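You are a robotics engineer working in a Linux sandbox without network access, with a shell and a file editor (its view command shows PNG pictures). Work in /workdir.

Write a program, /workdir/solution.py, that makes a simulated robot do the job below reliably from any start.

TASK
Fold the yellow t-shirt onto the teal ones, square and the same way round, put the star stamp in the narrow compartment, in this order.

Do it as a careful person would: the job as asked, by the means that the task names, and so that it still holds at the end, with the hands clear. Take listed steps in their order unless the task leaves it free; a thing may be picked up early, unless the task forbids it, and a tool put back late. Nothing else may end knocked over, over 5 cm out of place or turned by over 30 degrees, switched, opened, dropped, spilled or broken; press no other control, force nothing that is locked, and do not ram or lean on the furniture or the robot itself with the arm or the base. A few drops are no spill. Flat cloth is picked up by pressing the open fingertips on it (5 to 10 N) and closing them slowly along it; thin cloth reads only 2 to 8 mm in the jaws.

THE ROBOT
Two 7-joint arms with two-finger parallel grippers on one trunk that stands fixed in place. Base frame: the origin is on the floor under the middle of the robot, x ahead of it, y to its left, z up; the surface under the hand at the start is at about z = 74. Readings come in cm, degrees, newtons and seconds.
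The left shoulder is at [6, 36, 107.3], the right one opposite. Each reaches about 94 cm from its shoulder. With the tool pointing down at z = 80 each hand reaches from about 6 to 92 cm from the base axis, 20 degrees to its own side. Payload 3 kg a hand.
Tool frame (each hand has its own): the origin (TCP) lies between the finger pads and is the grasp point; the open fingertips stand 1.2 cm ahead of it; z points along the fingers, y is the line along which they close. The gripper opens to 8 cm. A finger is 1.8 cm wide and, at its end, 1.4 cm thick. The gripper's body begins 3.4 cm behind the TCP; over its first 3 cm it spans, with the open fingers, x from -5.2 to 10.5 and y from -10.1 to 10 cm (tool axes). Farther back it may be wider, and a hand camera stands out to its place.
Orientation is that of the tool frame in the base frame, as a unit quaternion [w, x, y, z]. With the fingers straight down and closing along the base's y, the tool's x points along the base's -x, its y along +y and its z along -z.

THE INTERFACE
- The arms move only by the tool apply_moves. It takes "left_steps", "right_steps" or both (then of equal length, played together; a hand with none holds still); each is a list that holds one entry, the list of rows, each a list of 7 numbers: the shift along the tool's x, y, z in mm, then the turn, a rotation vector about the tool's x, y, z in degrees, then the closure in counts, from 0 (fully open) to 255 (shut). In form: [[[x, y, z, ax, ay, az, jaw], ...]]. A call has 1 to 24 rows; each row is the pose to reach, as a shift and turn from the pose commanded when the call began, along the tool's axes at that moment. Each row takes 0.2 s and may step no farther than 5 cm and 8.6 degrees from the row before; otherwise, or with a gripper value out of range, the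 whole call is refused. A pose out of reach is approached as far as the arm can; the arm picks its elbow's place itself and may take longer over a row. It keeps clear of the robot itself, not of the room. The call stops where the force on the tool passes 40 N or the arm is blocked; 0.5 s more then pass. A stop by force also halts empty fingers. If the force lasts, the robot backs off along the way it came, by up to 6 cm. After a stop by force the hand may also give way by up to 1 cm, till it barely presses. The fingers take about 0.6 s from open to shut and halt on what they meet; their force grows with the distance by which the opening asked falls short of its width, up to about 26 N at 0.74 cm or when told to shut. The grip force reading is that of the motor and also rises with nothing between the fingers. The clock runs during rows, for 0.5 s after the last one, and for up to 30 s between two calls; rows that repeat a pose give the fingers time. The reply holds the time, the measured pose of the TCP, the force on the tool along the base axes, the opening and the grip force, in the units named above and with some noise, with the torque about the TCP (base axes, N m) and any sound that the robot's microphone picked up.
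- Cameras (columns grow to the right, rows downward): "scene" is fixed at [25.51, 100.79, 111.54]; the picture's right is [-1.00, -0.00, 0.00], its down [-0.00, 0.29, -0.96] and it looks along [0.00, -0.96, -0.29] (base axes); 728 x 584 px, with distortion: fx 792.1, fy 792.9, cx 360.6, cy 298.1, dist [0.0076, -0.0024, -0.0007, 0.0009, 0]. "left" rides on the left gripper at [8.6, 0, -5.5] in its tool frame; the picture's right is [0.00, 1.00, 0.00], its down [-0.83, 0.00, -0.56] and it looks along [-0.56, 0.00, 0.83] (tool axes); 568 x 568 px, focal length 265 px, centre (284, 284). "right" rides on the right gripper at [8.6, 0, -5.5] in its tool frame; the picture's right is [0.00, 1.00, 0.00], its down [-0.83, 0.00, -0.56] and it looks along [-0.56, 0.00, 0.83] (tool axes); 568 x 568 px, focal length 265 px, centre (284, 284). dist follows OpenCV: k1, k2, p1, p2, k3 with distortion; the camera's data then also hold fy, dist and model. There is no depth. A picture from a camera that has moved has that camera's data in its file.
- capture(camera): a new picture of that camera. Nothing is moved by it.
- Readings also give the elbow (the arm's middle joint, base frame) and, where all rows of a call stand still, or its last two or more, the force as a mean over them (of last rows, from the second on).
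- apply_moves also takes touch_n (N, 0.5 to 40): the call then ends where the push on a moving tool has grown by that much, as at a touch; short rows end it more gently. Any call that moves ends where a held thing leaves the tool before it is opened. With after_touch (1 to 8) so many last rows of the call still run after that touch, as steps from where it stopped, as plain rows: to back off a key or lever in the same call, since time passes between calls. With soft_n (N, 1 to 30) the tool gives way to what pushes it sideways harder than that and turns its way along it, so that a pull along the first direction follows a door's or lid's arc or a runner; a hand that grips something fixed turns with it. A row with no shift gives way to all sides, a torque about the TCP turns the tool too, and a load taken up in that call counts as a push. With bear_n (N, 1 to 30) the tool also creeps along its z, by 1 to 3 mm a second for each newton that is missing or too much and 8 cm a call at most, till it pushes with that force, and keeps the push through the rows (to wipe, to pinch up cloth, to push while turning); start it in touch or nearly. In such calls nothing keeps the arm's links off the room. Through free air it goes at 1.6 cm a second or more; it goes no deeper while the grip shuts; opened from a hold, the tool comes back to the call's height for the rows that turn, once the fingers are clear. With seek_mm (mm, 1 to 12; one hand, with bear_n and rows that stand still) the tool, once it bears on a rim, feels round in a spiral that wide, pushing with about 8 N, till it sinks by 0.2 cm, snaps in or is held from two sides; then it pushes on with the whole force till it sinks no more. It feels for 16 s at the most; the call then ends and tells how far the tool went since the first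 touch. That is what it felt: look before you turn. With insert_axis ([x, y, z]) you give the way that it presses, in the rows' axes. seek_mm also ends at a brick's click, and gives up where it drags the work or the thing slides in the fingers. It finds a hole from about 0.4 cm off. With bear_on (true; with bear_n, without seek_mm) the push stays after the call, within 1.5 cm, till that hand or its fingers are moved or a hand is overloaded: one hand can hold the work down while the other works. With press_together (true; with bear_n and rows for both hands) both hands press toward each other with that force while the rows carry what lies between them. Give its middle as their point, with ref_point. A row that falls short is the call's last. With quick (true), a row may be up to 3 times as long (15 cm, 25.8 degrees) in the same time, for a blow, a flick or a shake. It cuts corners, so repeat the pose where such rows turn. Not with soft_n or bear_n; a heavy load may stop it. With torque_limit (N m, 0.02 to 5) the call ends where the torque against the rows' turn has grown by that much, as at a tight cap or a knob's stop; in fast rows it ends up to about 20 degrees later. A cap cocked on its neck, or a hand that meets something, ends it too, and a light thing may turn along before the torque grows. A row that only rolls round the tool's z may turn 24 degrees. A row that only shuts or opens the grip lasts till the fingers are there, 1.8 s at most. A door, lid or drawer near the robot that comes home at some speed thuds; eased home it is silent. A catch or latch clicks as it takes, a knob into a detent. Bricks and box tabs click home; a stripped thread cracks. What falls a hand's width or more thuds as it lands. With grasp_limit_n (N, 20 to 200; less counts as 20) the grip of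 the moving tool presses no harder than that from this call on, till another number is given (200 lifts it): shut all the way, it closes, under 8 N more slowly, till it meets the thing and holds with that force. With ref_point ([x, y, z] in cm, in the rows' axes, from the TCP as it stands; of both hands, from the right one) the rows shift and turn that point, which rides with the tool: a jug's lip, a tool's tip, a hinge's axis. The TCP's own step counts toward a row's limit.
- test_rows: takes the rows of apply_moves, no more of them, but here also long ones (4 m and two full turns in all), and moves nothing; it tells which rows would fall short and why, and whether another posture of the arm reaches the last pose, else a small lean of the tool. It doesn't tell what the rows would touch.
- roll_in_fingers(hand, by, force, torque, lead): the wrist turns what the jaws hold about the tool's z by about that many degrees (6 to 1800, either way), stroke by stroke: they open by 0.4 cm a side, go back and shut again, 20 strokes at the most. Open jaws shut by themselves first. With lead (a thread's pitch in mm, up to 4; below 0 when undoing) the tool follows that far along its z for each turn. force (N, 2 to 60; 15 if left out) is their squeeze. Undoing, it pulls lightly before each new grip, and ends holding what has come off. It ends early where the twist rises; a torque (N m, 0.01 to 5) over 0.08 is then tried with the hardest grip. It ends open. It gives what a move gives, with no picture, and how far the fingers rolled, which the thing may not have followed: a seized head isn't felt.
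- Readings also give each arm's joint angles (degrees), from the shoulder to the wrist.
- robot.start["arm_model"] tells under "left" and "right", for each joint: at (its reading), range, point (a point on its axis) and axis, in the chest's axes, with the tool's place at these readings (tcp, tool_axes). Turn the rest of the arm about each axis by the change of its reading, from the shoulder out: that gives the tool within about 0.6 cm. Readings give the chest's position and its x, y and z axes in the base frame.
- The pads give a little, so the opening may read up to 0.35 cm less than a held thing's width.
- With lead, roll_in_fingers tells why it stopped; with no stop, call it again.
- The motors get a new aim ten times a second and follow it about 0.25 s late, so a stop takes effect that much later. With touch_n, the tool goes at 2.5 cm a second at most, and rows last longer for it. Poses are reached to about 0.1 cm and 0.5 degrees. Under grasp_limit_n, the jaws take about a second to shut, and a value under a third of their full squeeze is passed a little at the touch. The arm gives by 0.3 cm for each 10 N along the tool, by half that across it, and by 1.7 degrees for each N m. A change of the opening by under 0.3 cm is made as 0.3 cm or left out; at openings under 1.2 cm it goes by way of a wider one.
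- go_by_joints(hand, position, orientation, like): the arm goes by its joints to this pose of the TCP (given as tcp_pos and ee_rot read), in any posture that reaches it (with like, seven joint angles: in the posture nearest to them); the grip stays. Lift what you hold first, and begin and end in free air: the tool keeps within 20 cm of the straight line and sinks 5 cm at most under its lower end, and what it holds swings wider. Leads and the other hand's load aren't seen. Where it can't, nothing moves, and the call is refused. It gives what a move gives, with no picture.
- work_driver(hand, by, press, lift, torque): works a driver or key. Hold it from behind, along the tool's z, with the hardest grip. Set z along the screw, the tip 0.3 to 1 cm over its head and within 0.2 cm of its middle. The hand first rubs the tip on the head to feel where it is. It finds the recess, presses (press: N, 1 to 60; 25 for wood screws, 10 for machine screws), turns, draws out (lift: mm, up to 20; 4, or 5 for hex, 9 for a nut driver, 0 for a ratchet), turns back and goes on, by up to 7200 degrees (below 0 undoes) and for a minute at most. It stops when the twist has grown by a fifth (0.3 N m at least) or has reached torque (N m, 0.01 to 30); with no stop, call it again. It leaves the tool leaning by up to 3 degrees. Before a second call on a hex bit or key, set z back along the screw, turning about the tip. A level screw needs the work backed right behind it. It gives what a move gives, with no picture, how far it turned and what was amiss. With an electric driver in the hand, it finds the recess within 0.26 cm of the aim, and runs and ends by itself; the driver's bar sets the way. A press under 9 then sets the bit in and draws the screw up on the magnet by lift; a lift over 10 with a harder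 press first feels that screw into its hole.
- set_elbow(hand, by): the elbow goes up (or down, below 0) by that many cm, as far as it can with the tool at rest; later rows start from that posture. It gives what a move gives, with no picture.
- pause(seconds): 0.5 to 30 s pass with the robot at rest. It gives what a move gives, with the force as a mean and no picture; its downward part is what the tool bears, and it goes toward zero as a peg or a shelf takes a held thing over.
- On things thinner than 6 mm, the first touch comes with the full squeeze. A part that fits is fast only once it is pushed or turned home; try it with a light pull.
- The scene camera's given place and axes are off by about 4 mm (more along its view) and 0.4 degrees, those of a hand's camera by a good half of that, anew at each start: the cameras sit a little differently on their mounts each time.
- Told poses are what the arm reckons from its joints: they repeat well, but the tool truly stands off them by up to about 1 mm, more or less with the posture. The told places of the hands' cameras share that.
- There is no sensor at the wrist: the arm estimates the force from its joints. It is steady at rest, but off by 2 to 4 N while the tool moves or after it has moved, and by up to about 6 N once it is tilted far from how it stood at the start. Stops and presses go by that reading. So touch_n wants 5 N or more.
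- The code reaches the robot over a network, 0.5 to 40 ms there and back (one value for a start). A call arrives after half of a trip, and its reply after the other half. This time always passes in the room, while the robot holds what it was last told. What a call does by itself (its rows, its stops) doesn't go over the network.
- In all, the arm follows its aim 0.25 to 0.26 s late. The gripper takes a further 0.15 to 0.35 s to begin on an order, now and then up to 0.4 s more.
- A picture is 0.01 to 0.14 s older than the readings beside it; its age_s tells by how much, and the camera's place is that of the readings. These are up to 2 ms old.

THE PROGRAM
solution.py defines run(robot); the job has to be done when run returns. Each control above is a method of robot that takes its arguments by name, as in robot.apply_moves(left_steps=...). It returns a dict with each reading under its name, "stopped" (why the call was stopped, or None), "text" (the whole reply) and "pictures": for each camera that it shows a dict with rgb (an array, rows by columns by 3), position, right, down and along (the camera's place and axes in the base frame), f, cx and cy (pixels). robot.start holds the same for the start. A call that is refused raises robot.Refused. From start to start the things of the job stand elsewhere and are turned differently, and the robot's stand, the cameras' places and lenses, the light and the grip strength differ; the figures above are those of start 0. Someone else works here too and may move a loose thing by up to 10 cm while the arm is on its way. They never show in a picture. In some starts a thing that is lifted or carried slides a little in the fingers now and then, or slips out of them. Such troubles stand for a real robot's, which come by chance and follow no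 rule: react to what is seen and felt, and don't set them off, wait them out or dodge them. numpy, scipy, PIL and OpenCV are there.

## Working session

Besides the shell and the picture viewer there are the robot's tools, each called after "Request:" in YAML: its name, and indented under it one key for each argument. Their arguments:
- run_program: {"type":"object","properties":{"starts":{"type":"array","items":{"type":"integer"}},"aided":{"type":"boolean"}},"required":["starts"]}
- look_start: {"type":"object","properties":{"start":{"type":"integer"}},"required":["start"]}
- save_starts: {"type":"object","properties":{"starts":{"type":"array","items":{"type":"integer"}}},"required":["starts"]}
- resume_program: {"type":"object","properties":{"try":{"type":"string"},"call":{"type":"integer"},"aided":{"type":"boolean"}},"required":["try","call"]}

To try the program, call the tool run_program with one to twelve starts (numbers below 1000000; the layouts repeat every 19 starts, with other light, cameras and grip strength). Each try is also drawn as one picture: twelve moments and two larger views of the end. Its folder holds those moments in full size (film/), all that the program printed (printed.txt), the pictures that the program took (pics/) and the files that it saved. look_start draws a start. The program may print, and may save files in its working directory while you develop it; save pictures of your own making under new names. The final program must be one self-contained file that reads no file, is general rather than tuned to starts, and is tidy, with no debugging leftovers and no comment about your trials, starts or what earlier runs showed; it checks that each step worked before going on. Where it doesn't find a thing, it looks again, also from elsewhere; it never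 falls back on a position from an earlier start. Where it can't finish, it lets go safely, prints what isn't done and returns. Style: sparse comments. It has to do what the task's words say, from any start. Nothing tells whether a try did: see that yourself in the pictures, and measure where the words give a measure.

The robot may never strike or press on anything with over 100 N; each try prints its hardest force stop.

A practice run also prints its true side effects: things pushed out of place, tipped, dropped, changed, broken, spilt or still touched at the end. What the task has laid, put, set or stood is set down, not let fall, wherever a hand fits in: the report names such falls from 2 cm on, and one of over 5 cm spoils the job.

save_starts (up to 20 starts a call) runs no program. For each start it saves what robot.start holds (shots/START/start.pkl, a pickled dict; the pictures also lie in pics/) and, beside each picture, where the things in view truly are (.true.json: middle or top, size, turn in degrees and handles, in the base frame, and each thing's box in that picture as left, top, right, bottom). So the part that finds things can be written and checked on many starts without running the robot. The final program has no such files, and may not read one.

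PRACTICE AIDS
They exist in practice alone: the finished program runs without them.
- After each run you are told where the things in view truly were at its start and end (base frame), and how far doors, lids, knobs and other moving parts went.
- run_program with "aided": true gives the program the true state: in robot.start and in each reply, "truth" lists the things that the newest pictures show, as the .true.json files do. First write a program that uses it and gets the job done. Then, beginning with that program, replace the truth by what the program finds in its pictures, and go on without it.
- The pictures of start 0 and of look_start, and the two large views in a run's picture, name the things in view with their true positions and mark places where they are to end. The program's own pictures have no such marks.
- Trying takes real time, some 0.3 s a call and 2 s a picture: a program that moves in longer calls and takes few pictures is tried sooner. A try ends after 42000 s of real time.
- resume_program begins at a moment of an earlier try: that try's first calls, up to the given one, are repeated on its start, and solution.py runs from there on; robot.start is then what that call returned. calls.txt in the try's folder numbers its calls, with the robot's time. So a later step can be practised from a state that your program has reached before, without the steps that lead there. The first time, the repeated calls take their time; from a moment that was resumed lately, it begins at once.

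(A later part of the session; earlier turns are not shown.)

View /workdir/tmp/t.png

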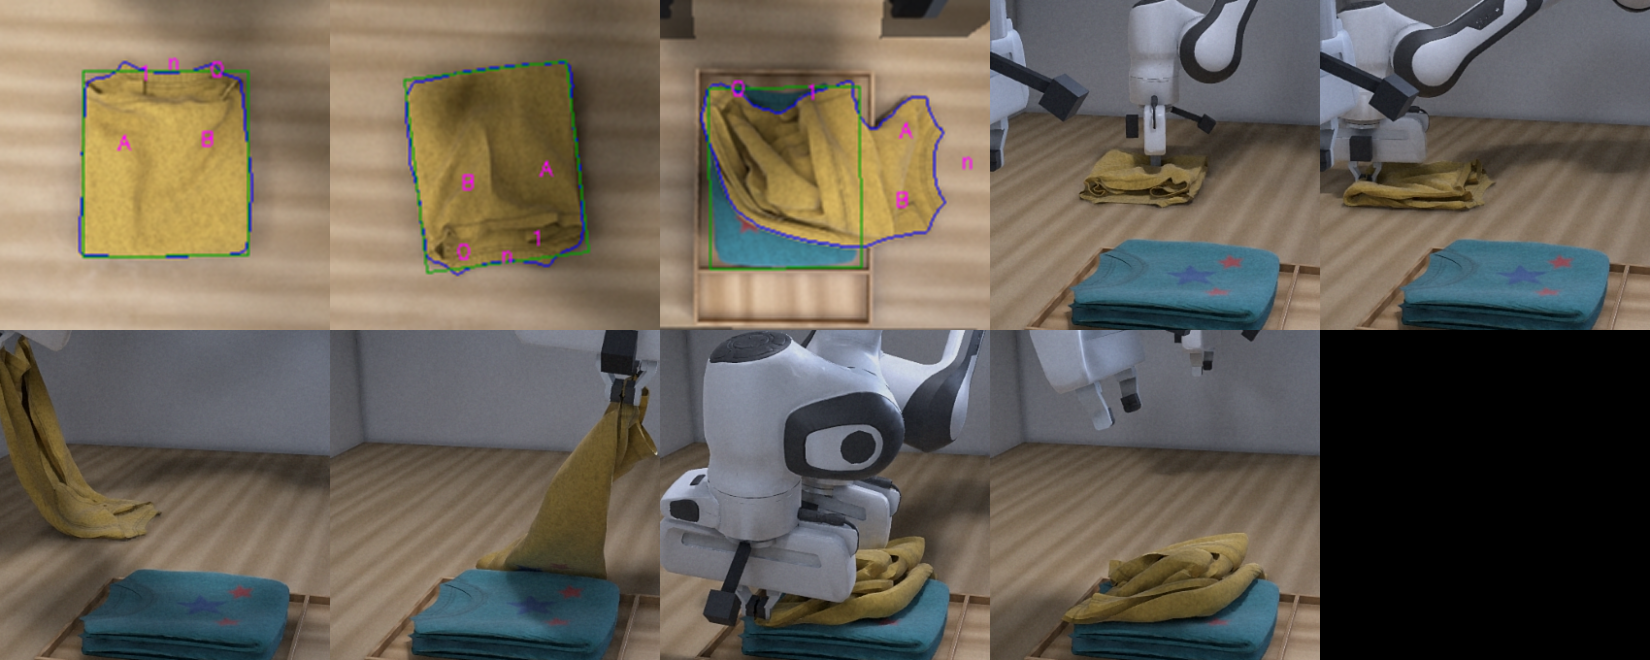

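```bash
cd /workdir && cat build.sh && wc -l src/*.py && cat src/base.py
```

```text
#!/bin/bash
# dev build: ./build.sh main.py
cd /workdir; cat $(for m in base see shape act fold job; do [ -f src/$m.py ] && echo src/$m.py; done) src/dbg.py $1 > solution.py; python3 -m py_compile solution.py
  198 src/act.py
  199 src/base.py
   56 src/dbg.py
  245 src/fold.py
  289 src/see.py
  106 src/shape.py
 1093 total
"""Spread and fold the yellow t-shirt, lay it on the teal pile, then put the stamp in the narrow compartment."""
import math
from collections import namedtuple

import cv2
import numpy as np
from scipy import ndimage, optimize
from scipy.spatial.transform import Rotation as Rot

HANDS = ("left", "right")
OTHER = {"left": "right", "right": "left"}
SIDE = {"left": 1.0, "right": -1.0}
UP = np.array([0.0, 0.0, 1.0])
TOOL_LENGTH, WRIST_OFFSET, ARM_FOLDED, ARM_SPAN = 20.7, 8.8, 24.0, 69.8
TIP = 1.4
HAND_BOX = np.array([[x, y, z] for x in (-5.2, 10.5) for y in (-10.1, 10.1) for z in (-3.4, -9.0)])

# yaw: where the hand's camera looks, in degrees; tilt: how far and which way the fingers lean from straight down
Pose = namedtuple("Pose", "p yaw tilt gap", defaults=(None,) * 4)


class Trouble(Exception):
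    """A step did not work and has to be tried anew."""


def unit(v):
    v = np.asarray(v, float)
    return v / (np.linalg.norm(v) + 1e-12)


def heading(deg):
    return np.array([math.cos(math.radians(deg)), math.sin(math.radians(deg))])


def bearing(v):
    return math.degrees(math.atan2(v[1], v[0]))


def wrap(deg):
    return (deg + 180.0) % 360.0 - 180.0


def left_of(v):
    return np.array([-v[1], v[0]])


def at(xy, z):
    return np.array([xy[0], xy[1], z], float)


def tool_axes(yaw, tilt):
    lean = Rot.from_rotvec([tilt[1], -tilt[0], 0.0], degrees=True)
    return (lean * Rot.from_euler("z", yaw, degrees=True)).as_matrix() @ np.diag([-1.0, 1.0, -1.0])


def angle_between(a, b):
    return math.degrees(math.acos(np.clip((np.trace(a.T @ b) - 1) / 2, -1, 1)))


class Arms:
    """Moves both hands through poses given in the base frame."""

    def __init__(self, robot):
        self.robot = robot
        self.state = dict(robot.start)
        chest = np.array(robot.start["chest position"], float)
        self.shoulder = {h: chest + robot.start["arm_model"][h]["point"][0] for h in HANDS}
        self.aim_gap = {h: self.gap(h) for h in HANDS}
        self.turn = {h: 0.0 for h in HANDS}

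    def note(self, reply):
        self.state.update(reply)
        return reply

    def pos(self, h):
        return np.array(self.state[h + "_tcp_pos"], float)

    def axes(self, h):
        w, x, y, z = self.state[h + "_ee_rot"]
        return Rot.from_quat([x, y, z, w]).as_matrix()

    def gap(self, h):
        return self.state[h + "_finger_gap"]

    def pose(self, h):
        axes = self.axes(h)
        tilt = unit(axes[:2, 2]) * math.degrees(math.acos(np.clip(-axes[2, 2], -1, 1)))
        flat = axes.T @ tool_axes(0.0, tilt)
        yaw = math.degrees(math.atan2(flat[1, 0], flat[0, 0]))
        return Pose(self.pos(h), self.turn[h] + wrap(yaw - self.turn[h]), tilt, self.aim_gap[h])

    def azimuth(self, h, p):
        return bearing(np.asarray(p)[:2] - self.shoulder[h][:2])

    def stretch(self, h, p, tilt):
        """How far the wrist is from the shoulder in this pose."""
        size = np.linalg.norm(tilt)
        z = at(unit(tilt) * math.sin(math.radians(size)), -math.cos(math.radians(size)))
        v = p - TOOL_LENGTH * z - self.shoulder[h]
        along = v @ z
        return math.hypot(along, np.linalg.norm(v - along * z) - WRIST_OFFSET)

    def reaches(self, h, p, tilt):
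        return ARM_FOLDED <= self.stretch(h, p, tilt) <= ARM_SPAN

    def lean_to_reach(self, h, p, tilt):
        way = heading(self.azimuth(h, p)) * (1 if self.stretch(h, p, tilt) > ARM_FOLDED else -1)
        for extra in np.arange(0.0, 62.0, 0.5):
            if self.reaches(h, p, tilt + extra * way):
                break
        return tilt + extra * way

    def wrist_allows(self, h, p, yaw):
        return -195 <= SIDE[h] * (yaw - self.azimuth(h, p)) <= 108

    def move(self, step=4.6, hold=0, ease=False, **kw):
        """Go through each hand's poses (fields left out stay as they are); other arguments go to apply_moves."""
        ways = {h: kw.pop(h) for h in HANDS if h in kw}
        ways = {h: w if isinstance(w, list) else [w] for h, w in ways.items()}
        legs = max(len(w) for w in ways.values())
        dense = {h: self._trace(h, w + [Pose()] * (legs - len(w))) for h, w in ways.items()}
        cost = np.max([[max(np.linalg.norm(b[0].p - a[0].p) / step, angle_between(a[1], b[1]) / 7.0, 1e-4)
                        for a, b in zip(d, d[1:])] for d in dense.values()], axis=0)
        run = np.r_[0.0, np.cumsum(cost)]
        if ease:
            pace = np.clip(np.sqrt(np.minimum(run + 0.25, run[-1] - run + 0.08)[1:] / 2.5), 0.1, 1.0)
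            run = np.r_[0.0, np.cumsum(cost / pace)]
        stops = [0, len(cost)] if ease else range(0, len(cost) + 1, len(cost) // legs)
        marks = []
        for a, b in zip(stops, stops[1:]):
            n = max(1, math.ceil(run[b] - run[a] - 0.02))
            marks += list(np.interp(np.linspace(run[a], run[b], n + 1)[1:], run, np.arange(len(run))))
        marks += marks[-1:] * hold
        rows = {h: [self._between(d, m) for m in marks] for h, d in dense.items()}
        size = math.ceil(len(marks) / math.ceil(len(marks) / 24))
        for i in range(0, len(marks), size):
            stopped = self._play({h: r[i:i + size] for h, r in rows.items()}, kw)
            if stopped:
                if "as much as was asked" not in stopped: log(self, "STOP " + stopped[:110], False)  #DBG
                return stopped
        return None

    def go(self, **kw):
        stopped = self.move(**kw)
        if stopped:
            raise Trouble(stopped)

    def _trace(self, h, way):
        a = self.pose(h)
        poses = [a]
        for goal in way:
            b = Pose(*(old if new is None else np.asarray(new, float) for old, new in zip(a, goal)))
            for k in np.linspace(0, 1, 21)[1:]:
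                p, yaw, tilt, gap = (u + (v - u) * k for u, v in zip(a, b))
                poses.append(Pose(p, yaw, self.lean_to_reach(h, p, tilt), gap))
            a = b
        return [(q, tool_axes(q.yaw, q.tilt)) for q in poses]

    @staticmethod
    def _between(dense, mark):
        i = min(int(mark), len(dense) - 2)
        return Pose(*(u + (v - u) * (mark - i) for u, v in zip(dense[i][0], dense[i + 1][0])))

    def _play(self, rows, options):
        steps = {}
        for h, poses in rows.items():
            p0, back = self.pos(h), self.axes(h).T
            steps[h + "_steps"] = [[[*(back @ (q.p - p0) * 10).tolist(),
                                     *Rot.from_matrix(back @ tool_axes(q.yaw, q.tilt)).as_rotvec(degrees=True).tolist(),
                                     round(255 * (1 - float(np.clip(q.gap, 0, 8)) / 8))] for q in poses]]
        reply = self.note(self.robot.apply_moves(**steps, **options))
        for h, poses in rows.items():
            self.turn[h] = float(poses[len(poses) // 2].yaw)
            self.turn[h] = self.pose(h).yaw
            self.aim_gap[h] = float(poses[-1].gap)
        short = [h for h, poses in rows.items() if np.linalg.norm(self.pos(h) - poses[-1].p) > 1.5
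                 or angle_between(self.axes(h), tool_axes(poses[-1].yaw, poses[-1].tilt)) > 10]
        if short and not reply["stopped"]: log(self, f"SHORT {short} {[rows[h][-1].p.round() for h in short]} " + " | ".join(l for l in reply["text"].splitlines() if "row" in l)[:600], False)  #DBG
        return reply["stopped"] or (f"the {short[0]} arm fell short" if short else None)

    def upright(self, hands=HANDS):
        """Bring an arm whose elbow has swung aside back into its plain posture."""
        for h in hands:
            joints, pose = self.state[h + "_joint angles"], self.pose(h)
            if abs(joints[2]) > 30:
                out = SIDE[h] * self.azimuth(h, pose.p)
                like = [-out, 0, 0, joints[3], 0, 60, SIDE[h] * pose.yaw - out]
                try:
                    self.note(self.robot.go_by_joints(hand=h, position=pose.p.tolist(), orientation=self.state[h + "_ee_rot"], like=like))
                except self.robot.Refused:
                    self.note(self.robot.set_elbow(hand=h, by=25))
                log(self, f"upright {h} {joints} -> {self.state[h + '_joint angles']}", False)  #DBG

    def wait(self, seconds):
        self.note(self.robot.pause(seconds=seconds))

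    def picture(self, camera):
        pic = self.note(self.robot.capture(camera=camera))["pictures"][camera]
        return {k: np.asarray(v) for k, v in pic.items()} | {"gap": self.gap(camera)}
```

```bash
cd /workdir && cat src/see.py
```

```text
CELL = 0.2
MAP_X, MAP_Y = (12.0, 112.0), (-88.0, 80.0)


def project(pic, points):
    d = np.asarray(points, float) - pic["position"]
    z = np.maximum(d @ pic["along"], 1e-3)
    return np.stack([pic["cx"] + pic["f"] * (d @ pic["right"]) / z, pic["cy"] + pic["f"] * (d @ pic["down"]) / z], -1)


def ray(pic, uv):
    uv = np.asarray(uv, float)
    return (pic["along"] + (uv[..., :1] - pic["cx"]) / pic["f"] * pic["right"]
            + (uv[..., 1:] - pic["cy"]) / pic["f"] * pic["down"])


def on_plane(pic, uv, z):
    d = ray(pic, uv)
    return pic["position"] + d * (z - pic["position"][2]) / d[..., 2:]


def sample(image, uv, outside=0):
    """Values of a one-channel image at (column, row) places."""
    uv = np.asarray(uv, float)
    return ndimage.map_coordinates(image, [uv[..., 1], uv[..., 0]], order=1, cval=outside)


def chroma(rgb, blur=0.8):
    """Log ratios red/green and green/blue, which shadows hardly change."""
    im = np.log(cv2.GaussianBlur(rgb.astype(np.float32), (0, 0), blur) + 6)
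    return im[..., 0] - im[..., 1], im[..., 1] - im[..., 2]


def yellowness(rgb):
    """High for the shirt and low for wood; where red is overexposed, its usual share stands in."""
    rg, gb = chroma(rgb)
    clipped = np.clip((cv2.GaussianBlur(rgb[..., 0], (0, 0), 0.8) - 225.0) / 20, 0, 1)
    usual = np.median(np.r_[rg[(rg > 0) & (clipped == 0)], 0.0])
    return gb - 1.5 * np.maximum(rg, np.maximum(0.08, clipped * (usual - 0.03)))


def unhidden(pic):
    """The part of a hand camera's picture that the hand leaves free."""
    h, w = pic["rgb"].shape[:2]
    if pic.get("gap", 8) < 7.5:
        return np.repeat(np.arange(h)[:, None] < 0.59 * h, w, 1).astype(np.uint8)
    free = np.array([[0, 0], [1, 0], [1, .76], [.79, .6], [.65, .6], [.65, .76], [.73, .83],
                     [.27, .83], [.35, .76], [.35, .6], [.21, .6], [0, .76]]) * [w, h]
    return cv2.fillPoly(np.zeros((h, w), np.uint8), [free.astype(np.int32)], 1)


def disc(radius):
    return cv2.getStructuringElement(cv2.MORPH_ELLIPSE, (2 * int(round(radius)) + 1,) * 2)


def largest(mask):
    n, labels, stats, _ = cv2.connectedComponentsWithStats(mask.astype(np.uint8))
    if n < 2:
        return np.zeros(mask.shape, np.uint8)
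    return (labels == 1 + np.argmax(stats[1:, cv2.CC_STAT_AREA])).astype(np.uint8)


def yellow_mask(rgb, valid):
    """The largest yellow patch, cut halfway between its own colour and that of its surroundings."""
    y = yellowness(rgb)
    valid = valid > 0
    lit = valid & (rgb.max(-1) > 25)
    if lit.sum() < 500:
        return np.zeros(y.shape, np.uint8)
    top = np.percentile(y[lit], 99.6)
    seed = largest(cv2.morphologyEx(((y > max(top - 0.2, 0.22)) & lit).astype(np.uint8), cv2.MORPH_OPEN, disc(2)))
    if seed.sum() < 150:
        return np.zeros(y.shape, np.uint8)
    inside = np.median(y[seed > 0])
    ring = (cv2.dilate(seed, disc(25)) > 0) & valid & (y < inside - 0.2)
    outside = np.median(y[ring]) if ring.sum() > 50 else inside - 0.4
    mask = ((y > outside + 0.45 * (inside - outside)) & valid).astype(np.uint8)
    mask = cv2.morphologyEx(cv2.morphologyEx(mask, cv2.MORPH_CLOSE, disc(2)), cv2.MORPH_OPEN, disc(1))
    return ndimage.binary_fill_holes(largest(mask)).astype(np.uint8)


def to_map(xy):
    xy = np.asarray(xy, float)
    return np.stack([(MAP_Y[1] - xy[..., 1]) / CELL, (MAP_X[1] - xy[..., 0]) / CELL], -1)


def from_map(uv):
    uv = np.asarray(uv, float)
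    return np.stack([MAP_X[1] - uv[..., 1] * CELL, MAP_Y[1] - uv[..., 0] * CELL], -1)


def plan_view(pic, z):
    """The picture as seen from straight above on the level z (up is away from the robot), and where it is known."""
    cols, rows = np.meshgrid(np.arange(round((MAP_Y[1] - MAP_Y[0]) / CELL)), np.arange(round((MAP_X[1] - MAP_X[0]) / CELL)))
    xy = from_map(np.stack([cols, rows], -1))
    uv = project(pic, np.dstack([xy, np.full(cols.shape, z)])).astype(np.float32)
    return (cv2.remap(pic["rgb"], uv[..., 0], uv[..., 1], cv2.INTER_LINEAR, borderMode=cv2.BORDER_REPLICATE),
            cv2.remap(unhidden(pic), uv[..., 0], uv[..., 1], cv2.INTER_NEAREST))


def outline_of(points, spacing=0.25):
    """Evenly spaced points round a polygon, anticlockwise."""
    if np.sum(points[:, 0] * np.roll(points[:, 1], -1) - points[:, 1] * np.roll(points[:, 0], -1)) < 0:
        points = points[::-1]
    points = np.vstack([points, points[:1]])
    run = np.r_[0, np.cumsum(np.linalg.norm(np.diff(points, axis=0), axis=1))]
    even = np.arange(0, run[-1], spacing)
    return np.stack([np.interp(even, run, points[:, k]) for k in (0, 1)], -1)


def outline(mask):
    contour = max(cv2.findContours(mask, cv2.RETR_EXTERNAL, cv2.CHAIN_APPROX_NONE)[0], key=len)[:, 0]
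    return outline_of(ndimage.gaussian_filter1d(from_map(contour), 1.2, axis=0, mode="wrap"))


Corner = namedtuple("Corner", "p inward angle")


def corners(points, arm=10, blunt=135):
    """The outward corners of an outline."""
    back, ahead = np.roll(points, arm, 0) - points, np.roll(points, -arm, 0) - points
    angle = np.degrees(np.arctan2(ahead[:, 0] * back[:, 1] - ahead[:, 1] * back[:, 0], np.sum(ahead * back, 1))) % 360
    sharp = (angle == ndimage.minimum_filter1d(angle, arm + 1, mode="wrap")) & (angle < blunt)
    return [Corner(points[i], unit(unit(back[i]) + unit(ahead[i])), angle[i]) for i in np.flatnonzero(sharp)]


class Cloth:
    """The yellow shirt as one picture shows it, lying on the level z."""

    def __init__(self, pic, z):
        self.pic = pic  #DBG
        self.z = z
        self.rgb, self.known = plan_view(pic, z)
        self.mask = yellow_mask(self.rgb, self.known)
        self.area = self.mask.sum() * CELL ** 2
        self.found = self.area > 60
        if self.found:
            self.edge = outline(self.mask)
            self.centre = from_map(np.argwhere(self.mask).mean(0)[::-1])
            self.corners = corners(self.edge)
            self.whole = (cv2.dilate(self.mask, disc(2)) > self.known).sum() < 30
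            self.depth = (cv2.distanceTransform(self.mask, cv2.DIST_L2, 5)
                          - cv2.distanceTransform(1 - self.mask, cv2.DIST_L2, 5)) * CELL

    def inside(self, xy):
        """How far points lie inside the outline (below 0: outside)."""
        return sample(self.depth, to_map(np.atleast_2d(xy)), -20.0)

    def has_moved(self, pic):
        """Whether a later picture shows cloth well outside this outline, or none well inside it."""
        now = Cloth(pic, self.z)
        wrong = (now.known > 0) & np.where(now.mask > 0, self.depth < -1.8, self.depth > 1.8)
        log_wrong(wrong.sum() * CELL ** 2)  #DBG
        return wrong.sum() * CELL ** 2 > 10


class Box:
    """The rectangle that an outline keeps to, with its first axis near `way`."""

    def __init__(self, edge, way):
        centre, size, turn = cv2.minAreaRect(edge.astype(np.float32))
        quarters = round((bearing(way) - turn) / 90)
        guess = [*centre, turn + 90 * quarters, *(size[::-1] if quarters % 2 else size)]
        fit = optimize.least_squares(lambda v: self.set(v).outside(edge), guess, loss="soft_l1", f_scale=0.2)
        self.set(fit.x)
        self.bulge, self.dent = self.outside(edge).max(), -self.outside(edge).min()
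        self.own = self.local(edge)

    def set(self, values):
        self.centre, self.turn, self.size = np.array(values[:2]), wrap(values[2]), np.array(values[3:])
        self.axes = np.array([heading(self.turn), heading(self.turn + 90)])
        return self

    def local(self, xy):
        return (xy - self.centre) @ self.axes.T

    def place(self, own):
        return self.centre + np.asarray(own, float) @ self.axes

    def outside(self, xy):
        return np.max(np.abs(self.local(xy)) - self.size / 2, axis=-1)

    def end(self, sign, band=6.5):
        """How far the outline reaches along the first axis, near its middle."""
        return sign * np.max(sign * self.own[np.abs(self.own[:, 1]) < band, 0])


def patches(mask, least):
    """The middles and areas of the patches of a mask, largest first."""
    _, _, stats, middles = cv2.connectedComponentsWithStats(mask.astype(np.uint8))
    order = 1 + np.argsort(-stats[1:, cv2.CC_STAT_AREA])
    return [(middles[i], stats[i, cv2.CC_STAT_AREA]) for i in order if stats[i, cv2.CC_STAT_AREA] >= least]


def teal_mask(rgb, valid):
    rg, _ = chroma(rgb)
    seed = largest(cv2.morphologyEx(((rg < -0.3) & (valid > 0)).astype(np.uint8), cv2.MORPH_OPEN, disc(3)))
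    if seed.sum() < 300:
        return np.zeros(rg.shape, np.uint8)
    mask = (rg < (np.median(rg[seed > 0]) + 0.15) / 2) & (valid > 0)
    return ndimage.binary_fill_holes(largest(cv2.morphologyEx(mask.astype(np.uint8), cv2.MORPH_OPEN, disc(1)))).astype(np.uint8)


def stars(rgb, mask):
    """The red and the blue patches printed on a shirt."""
    rg, gb = chroma(rgb)
    inner = cv2.erode(mask, disc(3)) > 0
    if not inner.any():
        return [], []
    red = inner & (rg > max(np.median(rg[inner]), 0) + 0.4)
    blue = inner & (gb < min(np.median(gb[inner]), 0) - 0.3)
    return patches(red, 25), patches(blue, 40)


def meeting_point(pics, places):
    """The point nearest to the lines of sight through these places."""
    planes = [np.eye(3) - np.outer(*[unit(ray(pic, uv))] * 2) for pic, uv in zip(pics, places)]
    return np.linalg.solve(sum(planes), sum(m @ pic["position"] for m, pic in zip(planes, pics)))


def find_pile(pics):
    """The top teal shirt as a box that points to its collar, and its height, from two pictures."""
    marks = [stars(pic["rgb"], teal_mask(pic["rgb"], unhidden(pic))) for pic in pics]
    if not all(len(red) >= 2 and blue for red, blue in marks):
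        return None
    middle = meeting_point(pics, [blue[0][0] for _, blue in marks])
    rgb, known = plan_view(pics[-1], middle[2] - 0.5)
    mask = teal_mask(rgb, known)
    if not mask.any() or (cv2.dilate(mask, disc(2)) > known).any():
        return None
    below = on_plane(pics[-1], [spot for spot, _ in marks[-1][0][:2]], middle[2]).mean(0)
    pile = Box(outline(mask), middle - below)
    pile.top = middle[2]
    return pile


def table_limits(pic, z):
    """x of the table's near edge and y of its right edge, where the wood ends; None for one that is not in view."""
    rgb, known = plan_view(pic, z)
    rg, gb = chroma(rgb, 1.5)
    warm = np.where((known > 0) & (cv2.dilate(yellow_mask(rgb, known), disc(5)) == 0), rg + gb, np.nan)

    def end_of_wood(strip):
        profile = np.array([np.nanmedian(line) if np.isfinite(line).sum() > 30 else np.nan for line in strip])
        drop = np.nan_to_num(np.array([profile[i - 12:i - 2].mean() - profile[i + 2:i + 12].mean()
                                       for i in range(12, len(profile) - 12)]))
        i = int(np.argmax(drop))
        steep = np.nan_to_num(profile[i + 4:i + 19] - profile[i + 6:i + 21])
        return i + 5 + int(np.argmax(steep)) if drop[i] > 0.12 else None

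    (c0, r0), (c1, r1) = to_map([[55, -10], [14, -50]]).astype(int)
    row = end_of_wood(warm[r0:r1, c0:c1])
    near = None if row is None else float(from_map([0, r0 + row])[0])
    (c0, r0), (c1, r1) = to_map([[90, -45], [42, -87]]).astype(int)
    col = end_of_wood(warm[r0:r1, c0:c1].T)
    return near, None if col is None else float(from_map([c0 + col, 0])[1])


def lowest_point(pics, top):
    """The lowest tip of the shirt that hangs from `top`, carved out of its silhouettes."""
    span = np.arange(-15, 15.1, 0.4)
    heights = np.arange(top[2] - 62, top[2] - 6, 0.4)
    grid = np.stack(np.meshgrid(top[0] + span, top[1] + span, heights, indexing="ij"), -1)
    miss, seen = np.zeros(grid.shape[:3]), np.zeros(grid.shape[:3])
    for pic in pics:
        free = unhidden(pic)
        mask = yellow_mask(pic["rgb"], np.ones_like(free))
        if not mask.any():
            continue
        uv = project(pic, grid)
        visible = sample(np.maximum(free, mask).astype(np.float32), uv) > 0.5
        away = sample(cv2.distanceTransform(1 - mask, cv2.DIST_L2, 5), uv) * ((grid - pic["position"]) @ pic["along"]) / pic["f"]
        miss = np.maximum(miss, np.where(visible, away, 0))
        seen += visible
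    solid = largest_volume((miss < 0.2) & (seen >= 2))
    if solid is None:
        return None
    floor = np.flatnonzero(solid.any((0, 1)))[0]
    slab = solid[:, :, floor:floor + 4]
    labels, _ = ndimage.label(slab, np.ones((3, 3, 3)))
    tip = np.bincount(labels[:, :, 0][slab[:, :, 0]]).argmax()
    return at(grid[:, :, floor:floor + 4][labels == tip].mean(0), heights[floor])


def largest_volume(solid):
    labels, n = ndimage.label(solid, np.ones((3, 3, 3)))
    return labels == 1 + np.bincount(labels[solid])[1:].argmax() if n else None
```

```bash
cd /workdir && cat src/shape.py src/dbg.py
```

```text
# Half the outline of a t-shirt as (along, across), from the middle of the hem to the back of the neck.
HALF_SHIRT = np.array([[0, 0], [0, 15.3], [24.6, 15.6], [24.8, 19.8], [33.3, 24.6], [38, 15], [43, 4.8], [42, 0]])
HEM, SLEEVE, NECK = HALF_SHIRT[1], HALF_SHIRT[4], HALF_SHIRT[6]
KEY_POINTS = [point * [1, side] for point in (HEM, SLEEVE) for side in (1, -1)]
BEND = 1.0


class Pattern:
    """The flat shirt's outline, its corners and the distance from it."""

    def __init__(self, half):
        mask = np.zeros((700, 800), np.uint8)
        self.polygon = np.vstack([half, half[-2:0:-1] * [1, -1]])
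        cv2.fillPoly(mask, [np.round(self.pixel(self.polygon)).astype(np.int32)], 1)
        self.depth = (cv2.distanceTransform(mask, cv2.DIST_L2, 5) - cv2.distanceTransform(1 - mask, cv2.DIST_L2, 5)) / 10
        ends = zip(self.polygon, np.roll(self.polygon, -1, 0))
        self.edge = np.vstack([np.linspace(a, b, max(1, round(np.linalg.norm(b - a) / 1.2)), endpoint=False) for a, b in ends])
        self.corners = corners(outline_of(self.polygon[::-1]))

    @staticmethod
    def pixel(points):
        return points[..., ::-1] * 10 + [400, 130]

    def inside(self, points):
        pixel = self.pixel(points)
        held = np.clip(pixel, 0, [799, 699])
        return sample(self.depth, held) - np.linalg.norm(pixel - held, axis=-1) / 10


PATTERN = Pattern(HALF_SHIRT)


class Lie:
    """How the shirt lies: the middle of its hem, its heading, and one straight crease beyond which it is turned over."""

    def __init__(self, cloth, values):
        self.values = np.asarray(values, float)
        self.origin, self.axes = self.values[:2], np.array([heading(values[2]), heading(values[2] + 90)])
        self.normal, self.offset = heading(values[3]), values[4] + heading(values[3]) @ cloth.centre
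        self.cloth = cloth

    def beyond(self, xy):
        return xy @ self.normal - self.offset

    def mirrored(self, xy):
        return xy - (2 * self.beyond(xy) + BEND)[..., None] * self.normal

    def place(self, points):
        """Where points of the pattern lie."""
        xy = self.origin + np.asarray(points, float) @ self.axes
        return np.where((self.beyond(xy) > -BEND / 2)[..., None], self.mirrored(xy), xy)

    def layers(self, xy):
        """How far places lie inside the part before the crease and inside the part beyond it."""
        return [PATTERN.inside((q - self.origin) @ self.axes.T) for q in (xy, self.mirrored(xy))]

    def misfit(self):
        edge = self.cloth.edge[::4]
        return np.r_[np.minimum(np.maximum(*self.layers(edge)), -self.beyond(edge)),
                     np.minimum(self.cloth.inside(self.place(PATTERN.edge)), 0)]

    @property
    def error(self):
        return float(np.sqrt(np.mean(np.minimum(self.misfit() ** 2, 16))))

    @property
    def turned_over(self):
        """How far the body of the shirt reaches beyond the crease."""
        body = PATTERN.polygon[np.abs(PATTERN.polygon[:, 1]) < HEM[1] + 1]
        return float(np.max(self.beyond(self.origin + body @ self.axes)))

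    @property
    def is_flat(self):
        return self.error < 1.0 and self.turned_over < 2.5

    def crease_at(self, along):
        """How far to the left of the shirt's middle the crease runs."""
        return -self.beyond(self.origin + along * self.axes[0]) / (self.normal @ self.axes[1] + 1e-9)

    def other_way(self):
        """The same lie, with the part beyond the crease taken as the one that stayed."""
        x, y, turn, normal, offset = self.values
        return Lie(self.cloth, [*self.mirrored(self.origin), wrap(2 * normal + 180 - turn), normal, offset])


def fit_lie(cloth):
    """The lie that explains the outline best."""
    hull = cv2.approxPolyDP(cv2.convexHull(cloth.edge.astype(np.float32)), 0.8, True)[:, 0]
    creases = [(0.0, 100.0)]
    for a, b in sorted(zip(hull, np.roll(hull, -1, 0)), key=lambda e: -np.linalg.norm(e[1] - e[0]))[:5]:
        normal = unit(left_of(b - a))
        normal *= np.sign(normal @ (a - cloth.centre))
        creases.append((bearing(normal), normal @ (a - cloth.centre)))
    guesses = []
    for seen in cloth.corners:
        for own in PATTERN.corners:
            turn = bearing(seen.inward) - bearing(own.inward)
            origin = seen.p - own.p @ [heading(turn), heading(turn + 90)]
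            guesses += [Lie(cloth, [*origin, turn, *crease]) for crease in creases]
    fits = [optimize.least_squares(lambda v: Lie(cloth, v).misfit(), guess.values, loss="soft_l1", f_scale=0.5,
                                   x_scale=[1, 1, 3, 3, 1], diff_step=1e-3, max_nfev=25).x
            for guess in sorted(guesses, key=lambda lie: lie.error)[:14]]
    best = min((Lie(cloth, v) for v in fits), key=lambda lie: lie.error, default=None)
    return best.other_way() if best and best.beyond(best.origin + NECK[0] / 2 * best.axes[0]) > 0 else best


import time, json, pickle
T0=time.time()
LOG=[]
def tee(g):
    for t in g.state.get('truth',[]):
        if 'yellow' in t['name']: return t
def log(g,tag,full=True):
    t=tee(g)
    s=f"[{tag}] t={g.state['time_s']} c={getattr(g,'ncall',0)} r={time.time()-T0:.0f}"
    if full:
        s+=f" L={g.pos('left').round(1).tolist()} {g.gap('left')} R={g.pos('right').round(1).tolist()} {g.gap('right')}"+f" j={np.round(g.state['left_joint angles']).astype(int)[[0,1,2,6]].tolist()}{np.round(g.state['right_joint angles']).astype(int)[[0,1,2,6]].tolist()}"
        if t: s+=f"\n     own={t['own_corners']} neck={t['neck']} open={t['lies_open']} top={t['top_z']}"
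    open('log.txt','a').write(s.replace(', ',',')+'\n')
_note=Arms.note
def note2(self,reply):
    self.ncall=getattr(self,'ncall',0)+1
    return _note(self,reply)
Arms.note=note2
NSHOW=[0]
def show(g,tag,cloth,pts=(),lie=None,box=None):
    lines=[lie.place(outline_of(PATTERN.polygon))] if lie else []
    if box: lines.append(box.place(box.size/2*np.array([[1,1],[1,-1],[-1,-1],[-1,1]])))
    im=cloth.rgb[:,:,::-1].copy(); im[cloth.known==0]//=2
    if cloth.found: cv2.polylines(im,[to_map(cloth.edge).round().astype(np.int32)],True,(255,0,0),1)
    for l in lines: cv2.polylines(im,[to_map(l).round().astype(np.int32)],True,(0,160,0),1)
    for p in pts: cv2.circle(im,tuple(to_map(p[:2]).round().astype(int).tolist()),4,(0,0,255),1)
    t=tee(g)
    if t:
        for k,p in enumerate(t['own_corners']+[t['neck']]): cv2.putText(im,'01BAn'[k],tuple(to_map(p[:2]).round().astype(int).tolist()),0,0.4,(255,0,255),1)
    NSHOW[0]+=1
    c=to_map(cloth.centre if cloth.found else [55,-30]).astype(int)
    im=cv2.getRectSubPix(im,(360,360),(float(c[0]),float(c[1])))
    cv2.imwrite(f'v{NSHOW[0]:02d}_{tag}.png',im)
    pickle.dump((cloth.pic,t),open(f'v{NSHOW[0]:02d}_{tag}.pkl','wb'))
STARTS=[[47.78, 8.33], [66.24, 21.4], [40.93, 3.42], [62.84, 13.18], [56.32, 20.18], [62.12, 16.07], [47.88, 7.9], [56.12, 10.8], [59.52, 10.36], [54.21, 27.6], [58.55, 21.29], [40.78, 5.26], [49.71, 17.29], [53.48, 10.39], [56.11, 20.16], [52.8, 9.03], [61.87, 18.37], [64.1, 13.28], [58.08, 23.79]]

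def which(robot):
    return int(np.argmin(np.linalg.norm(np.array(STARTS)-robot.start['left_tcp_pos'][:2],axis=1)))

def snap(g,*cams):
    for c in cams: g.robot.capture(camera=c); g.ncall+=1
def resume(robot,k):
    S=pickle.load(open(f'/workdir/shots/{k}/start.pkl','rb'))
    robot.start.update({key:v for key,v in S.items() if key not in robot.start})
    g=Folder(robot)
    g.aim_gap={h:(0 if g.gap(h)<1.5 else g.gap(h)) for h in HANDS}
    return g

def log_wrong(a): open('log.txt','a').write(f'   (hover mismatch {a:.1f})\n')
def pile_of(g,k,run='011'):
    import glob
    fs=sorted(glob.glob(f'/workdir/runs/{run}_start{k}/pics/*left.png'))[1:3]
    pics=[{**{a:np.array(v) if isinstance(v,list) else v for a,v in json.load(open(f[:-4]+'.json')).items()},'rgb':cv2.imread(f)[:,:,::-1].copy()} for f in fs]
    g.pile=find_pile(pics)
```

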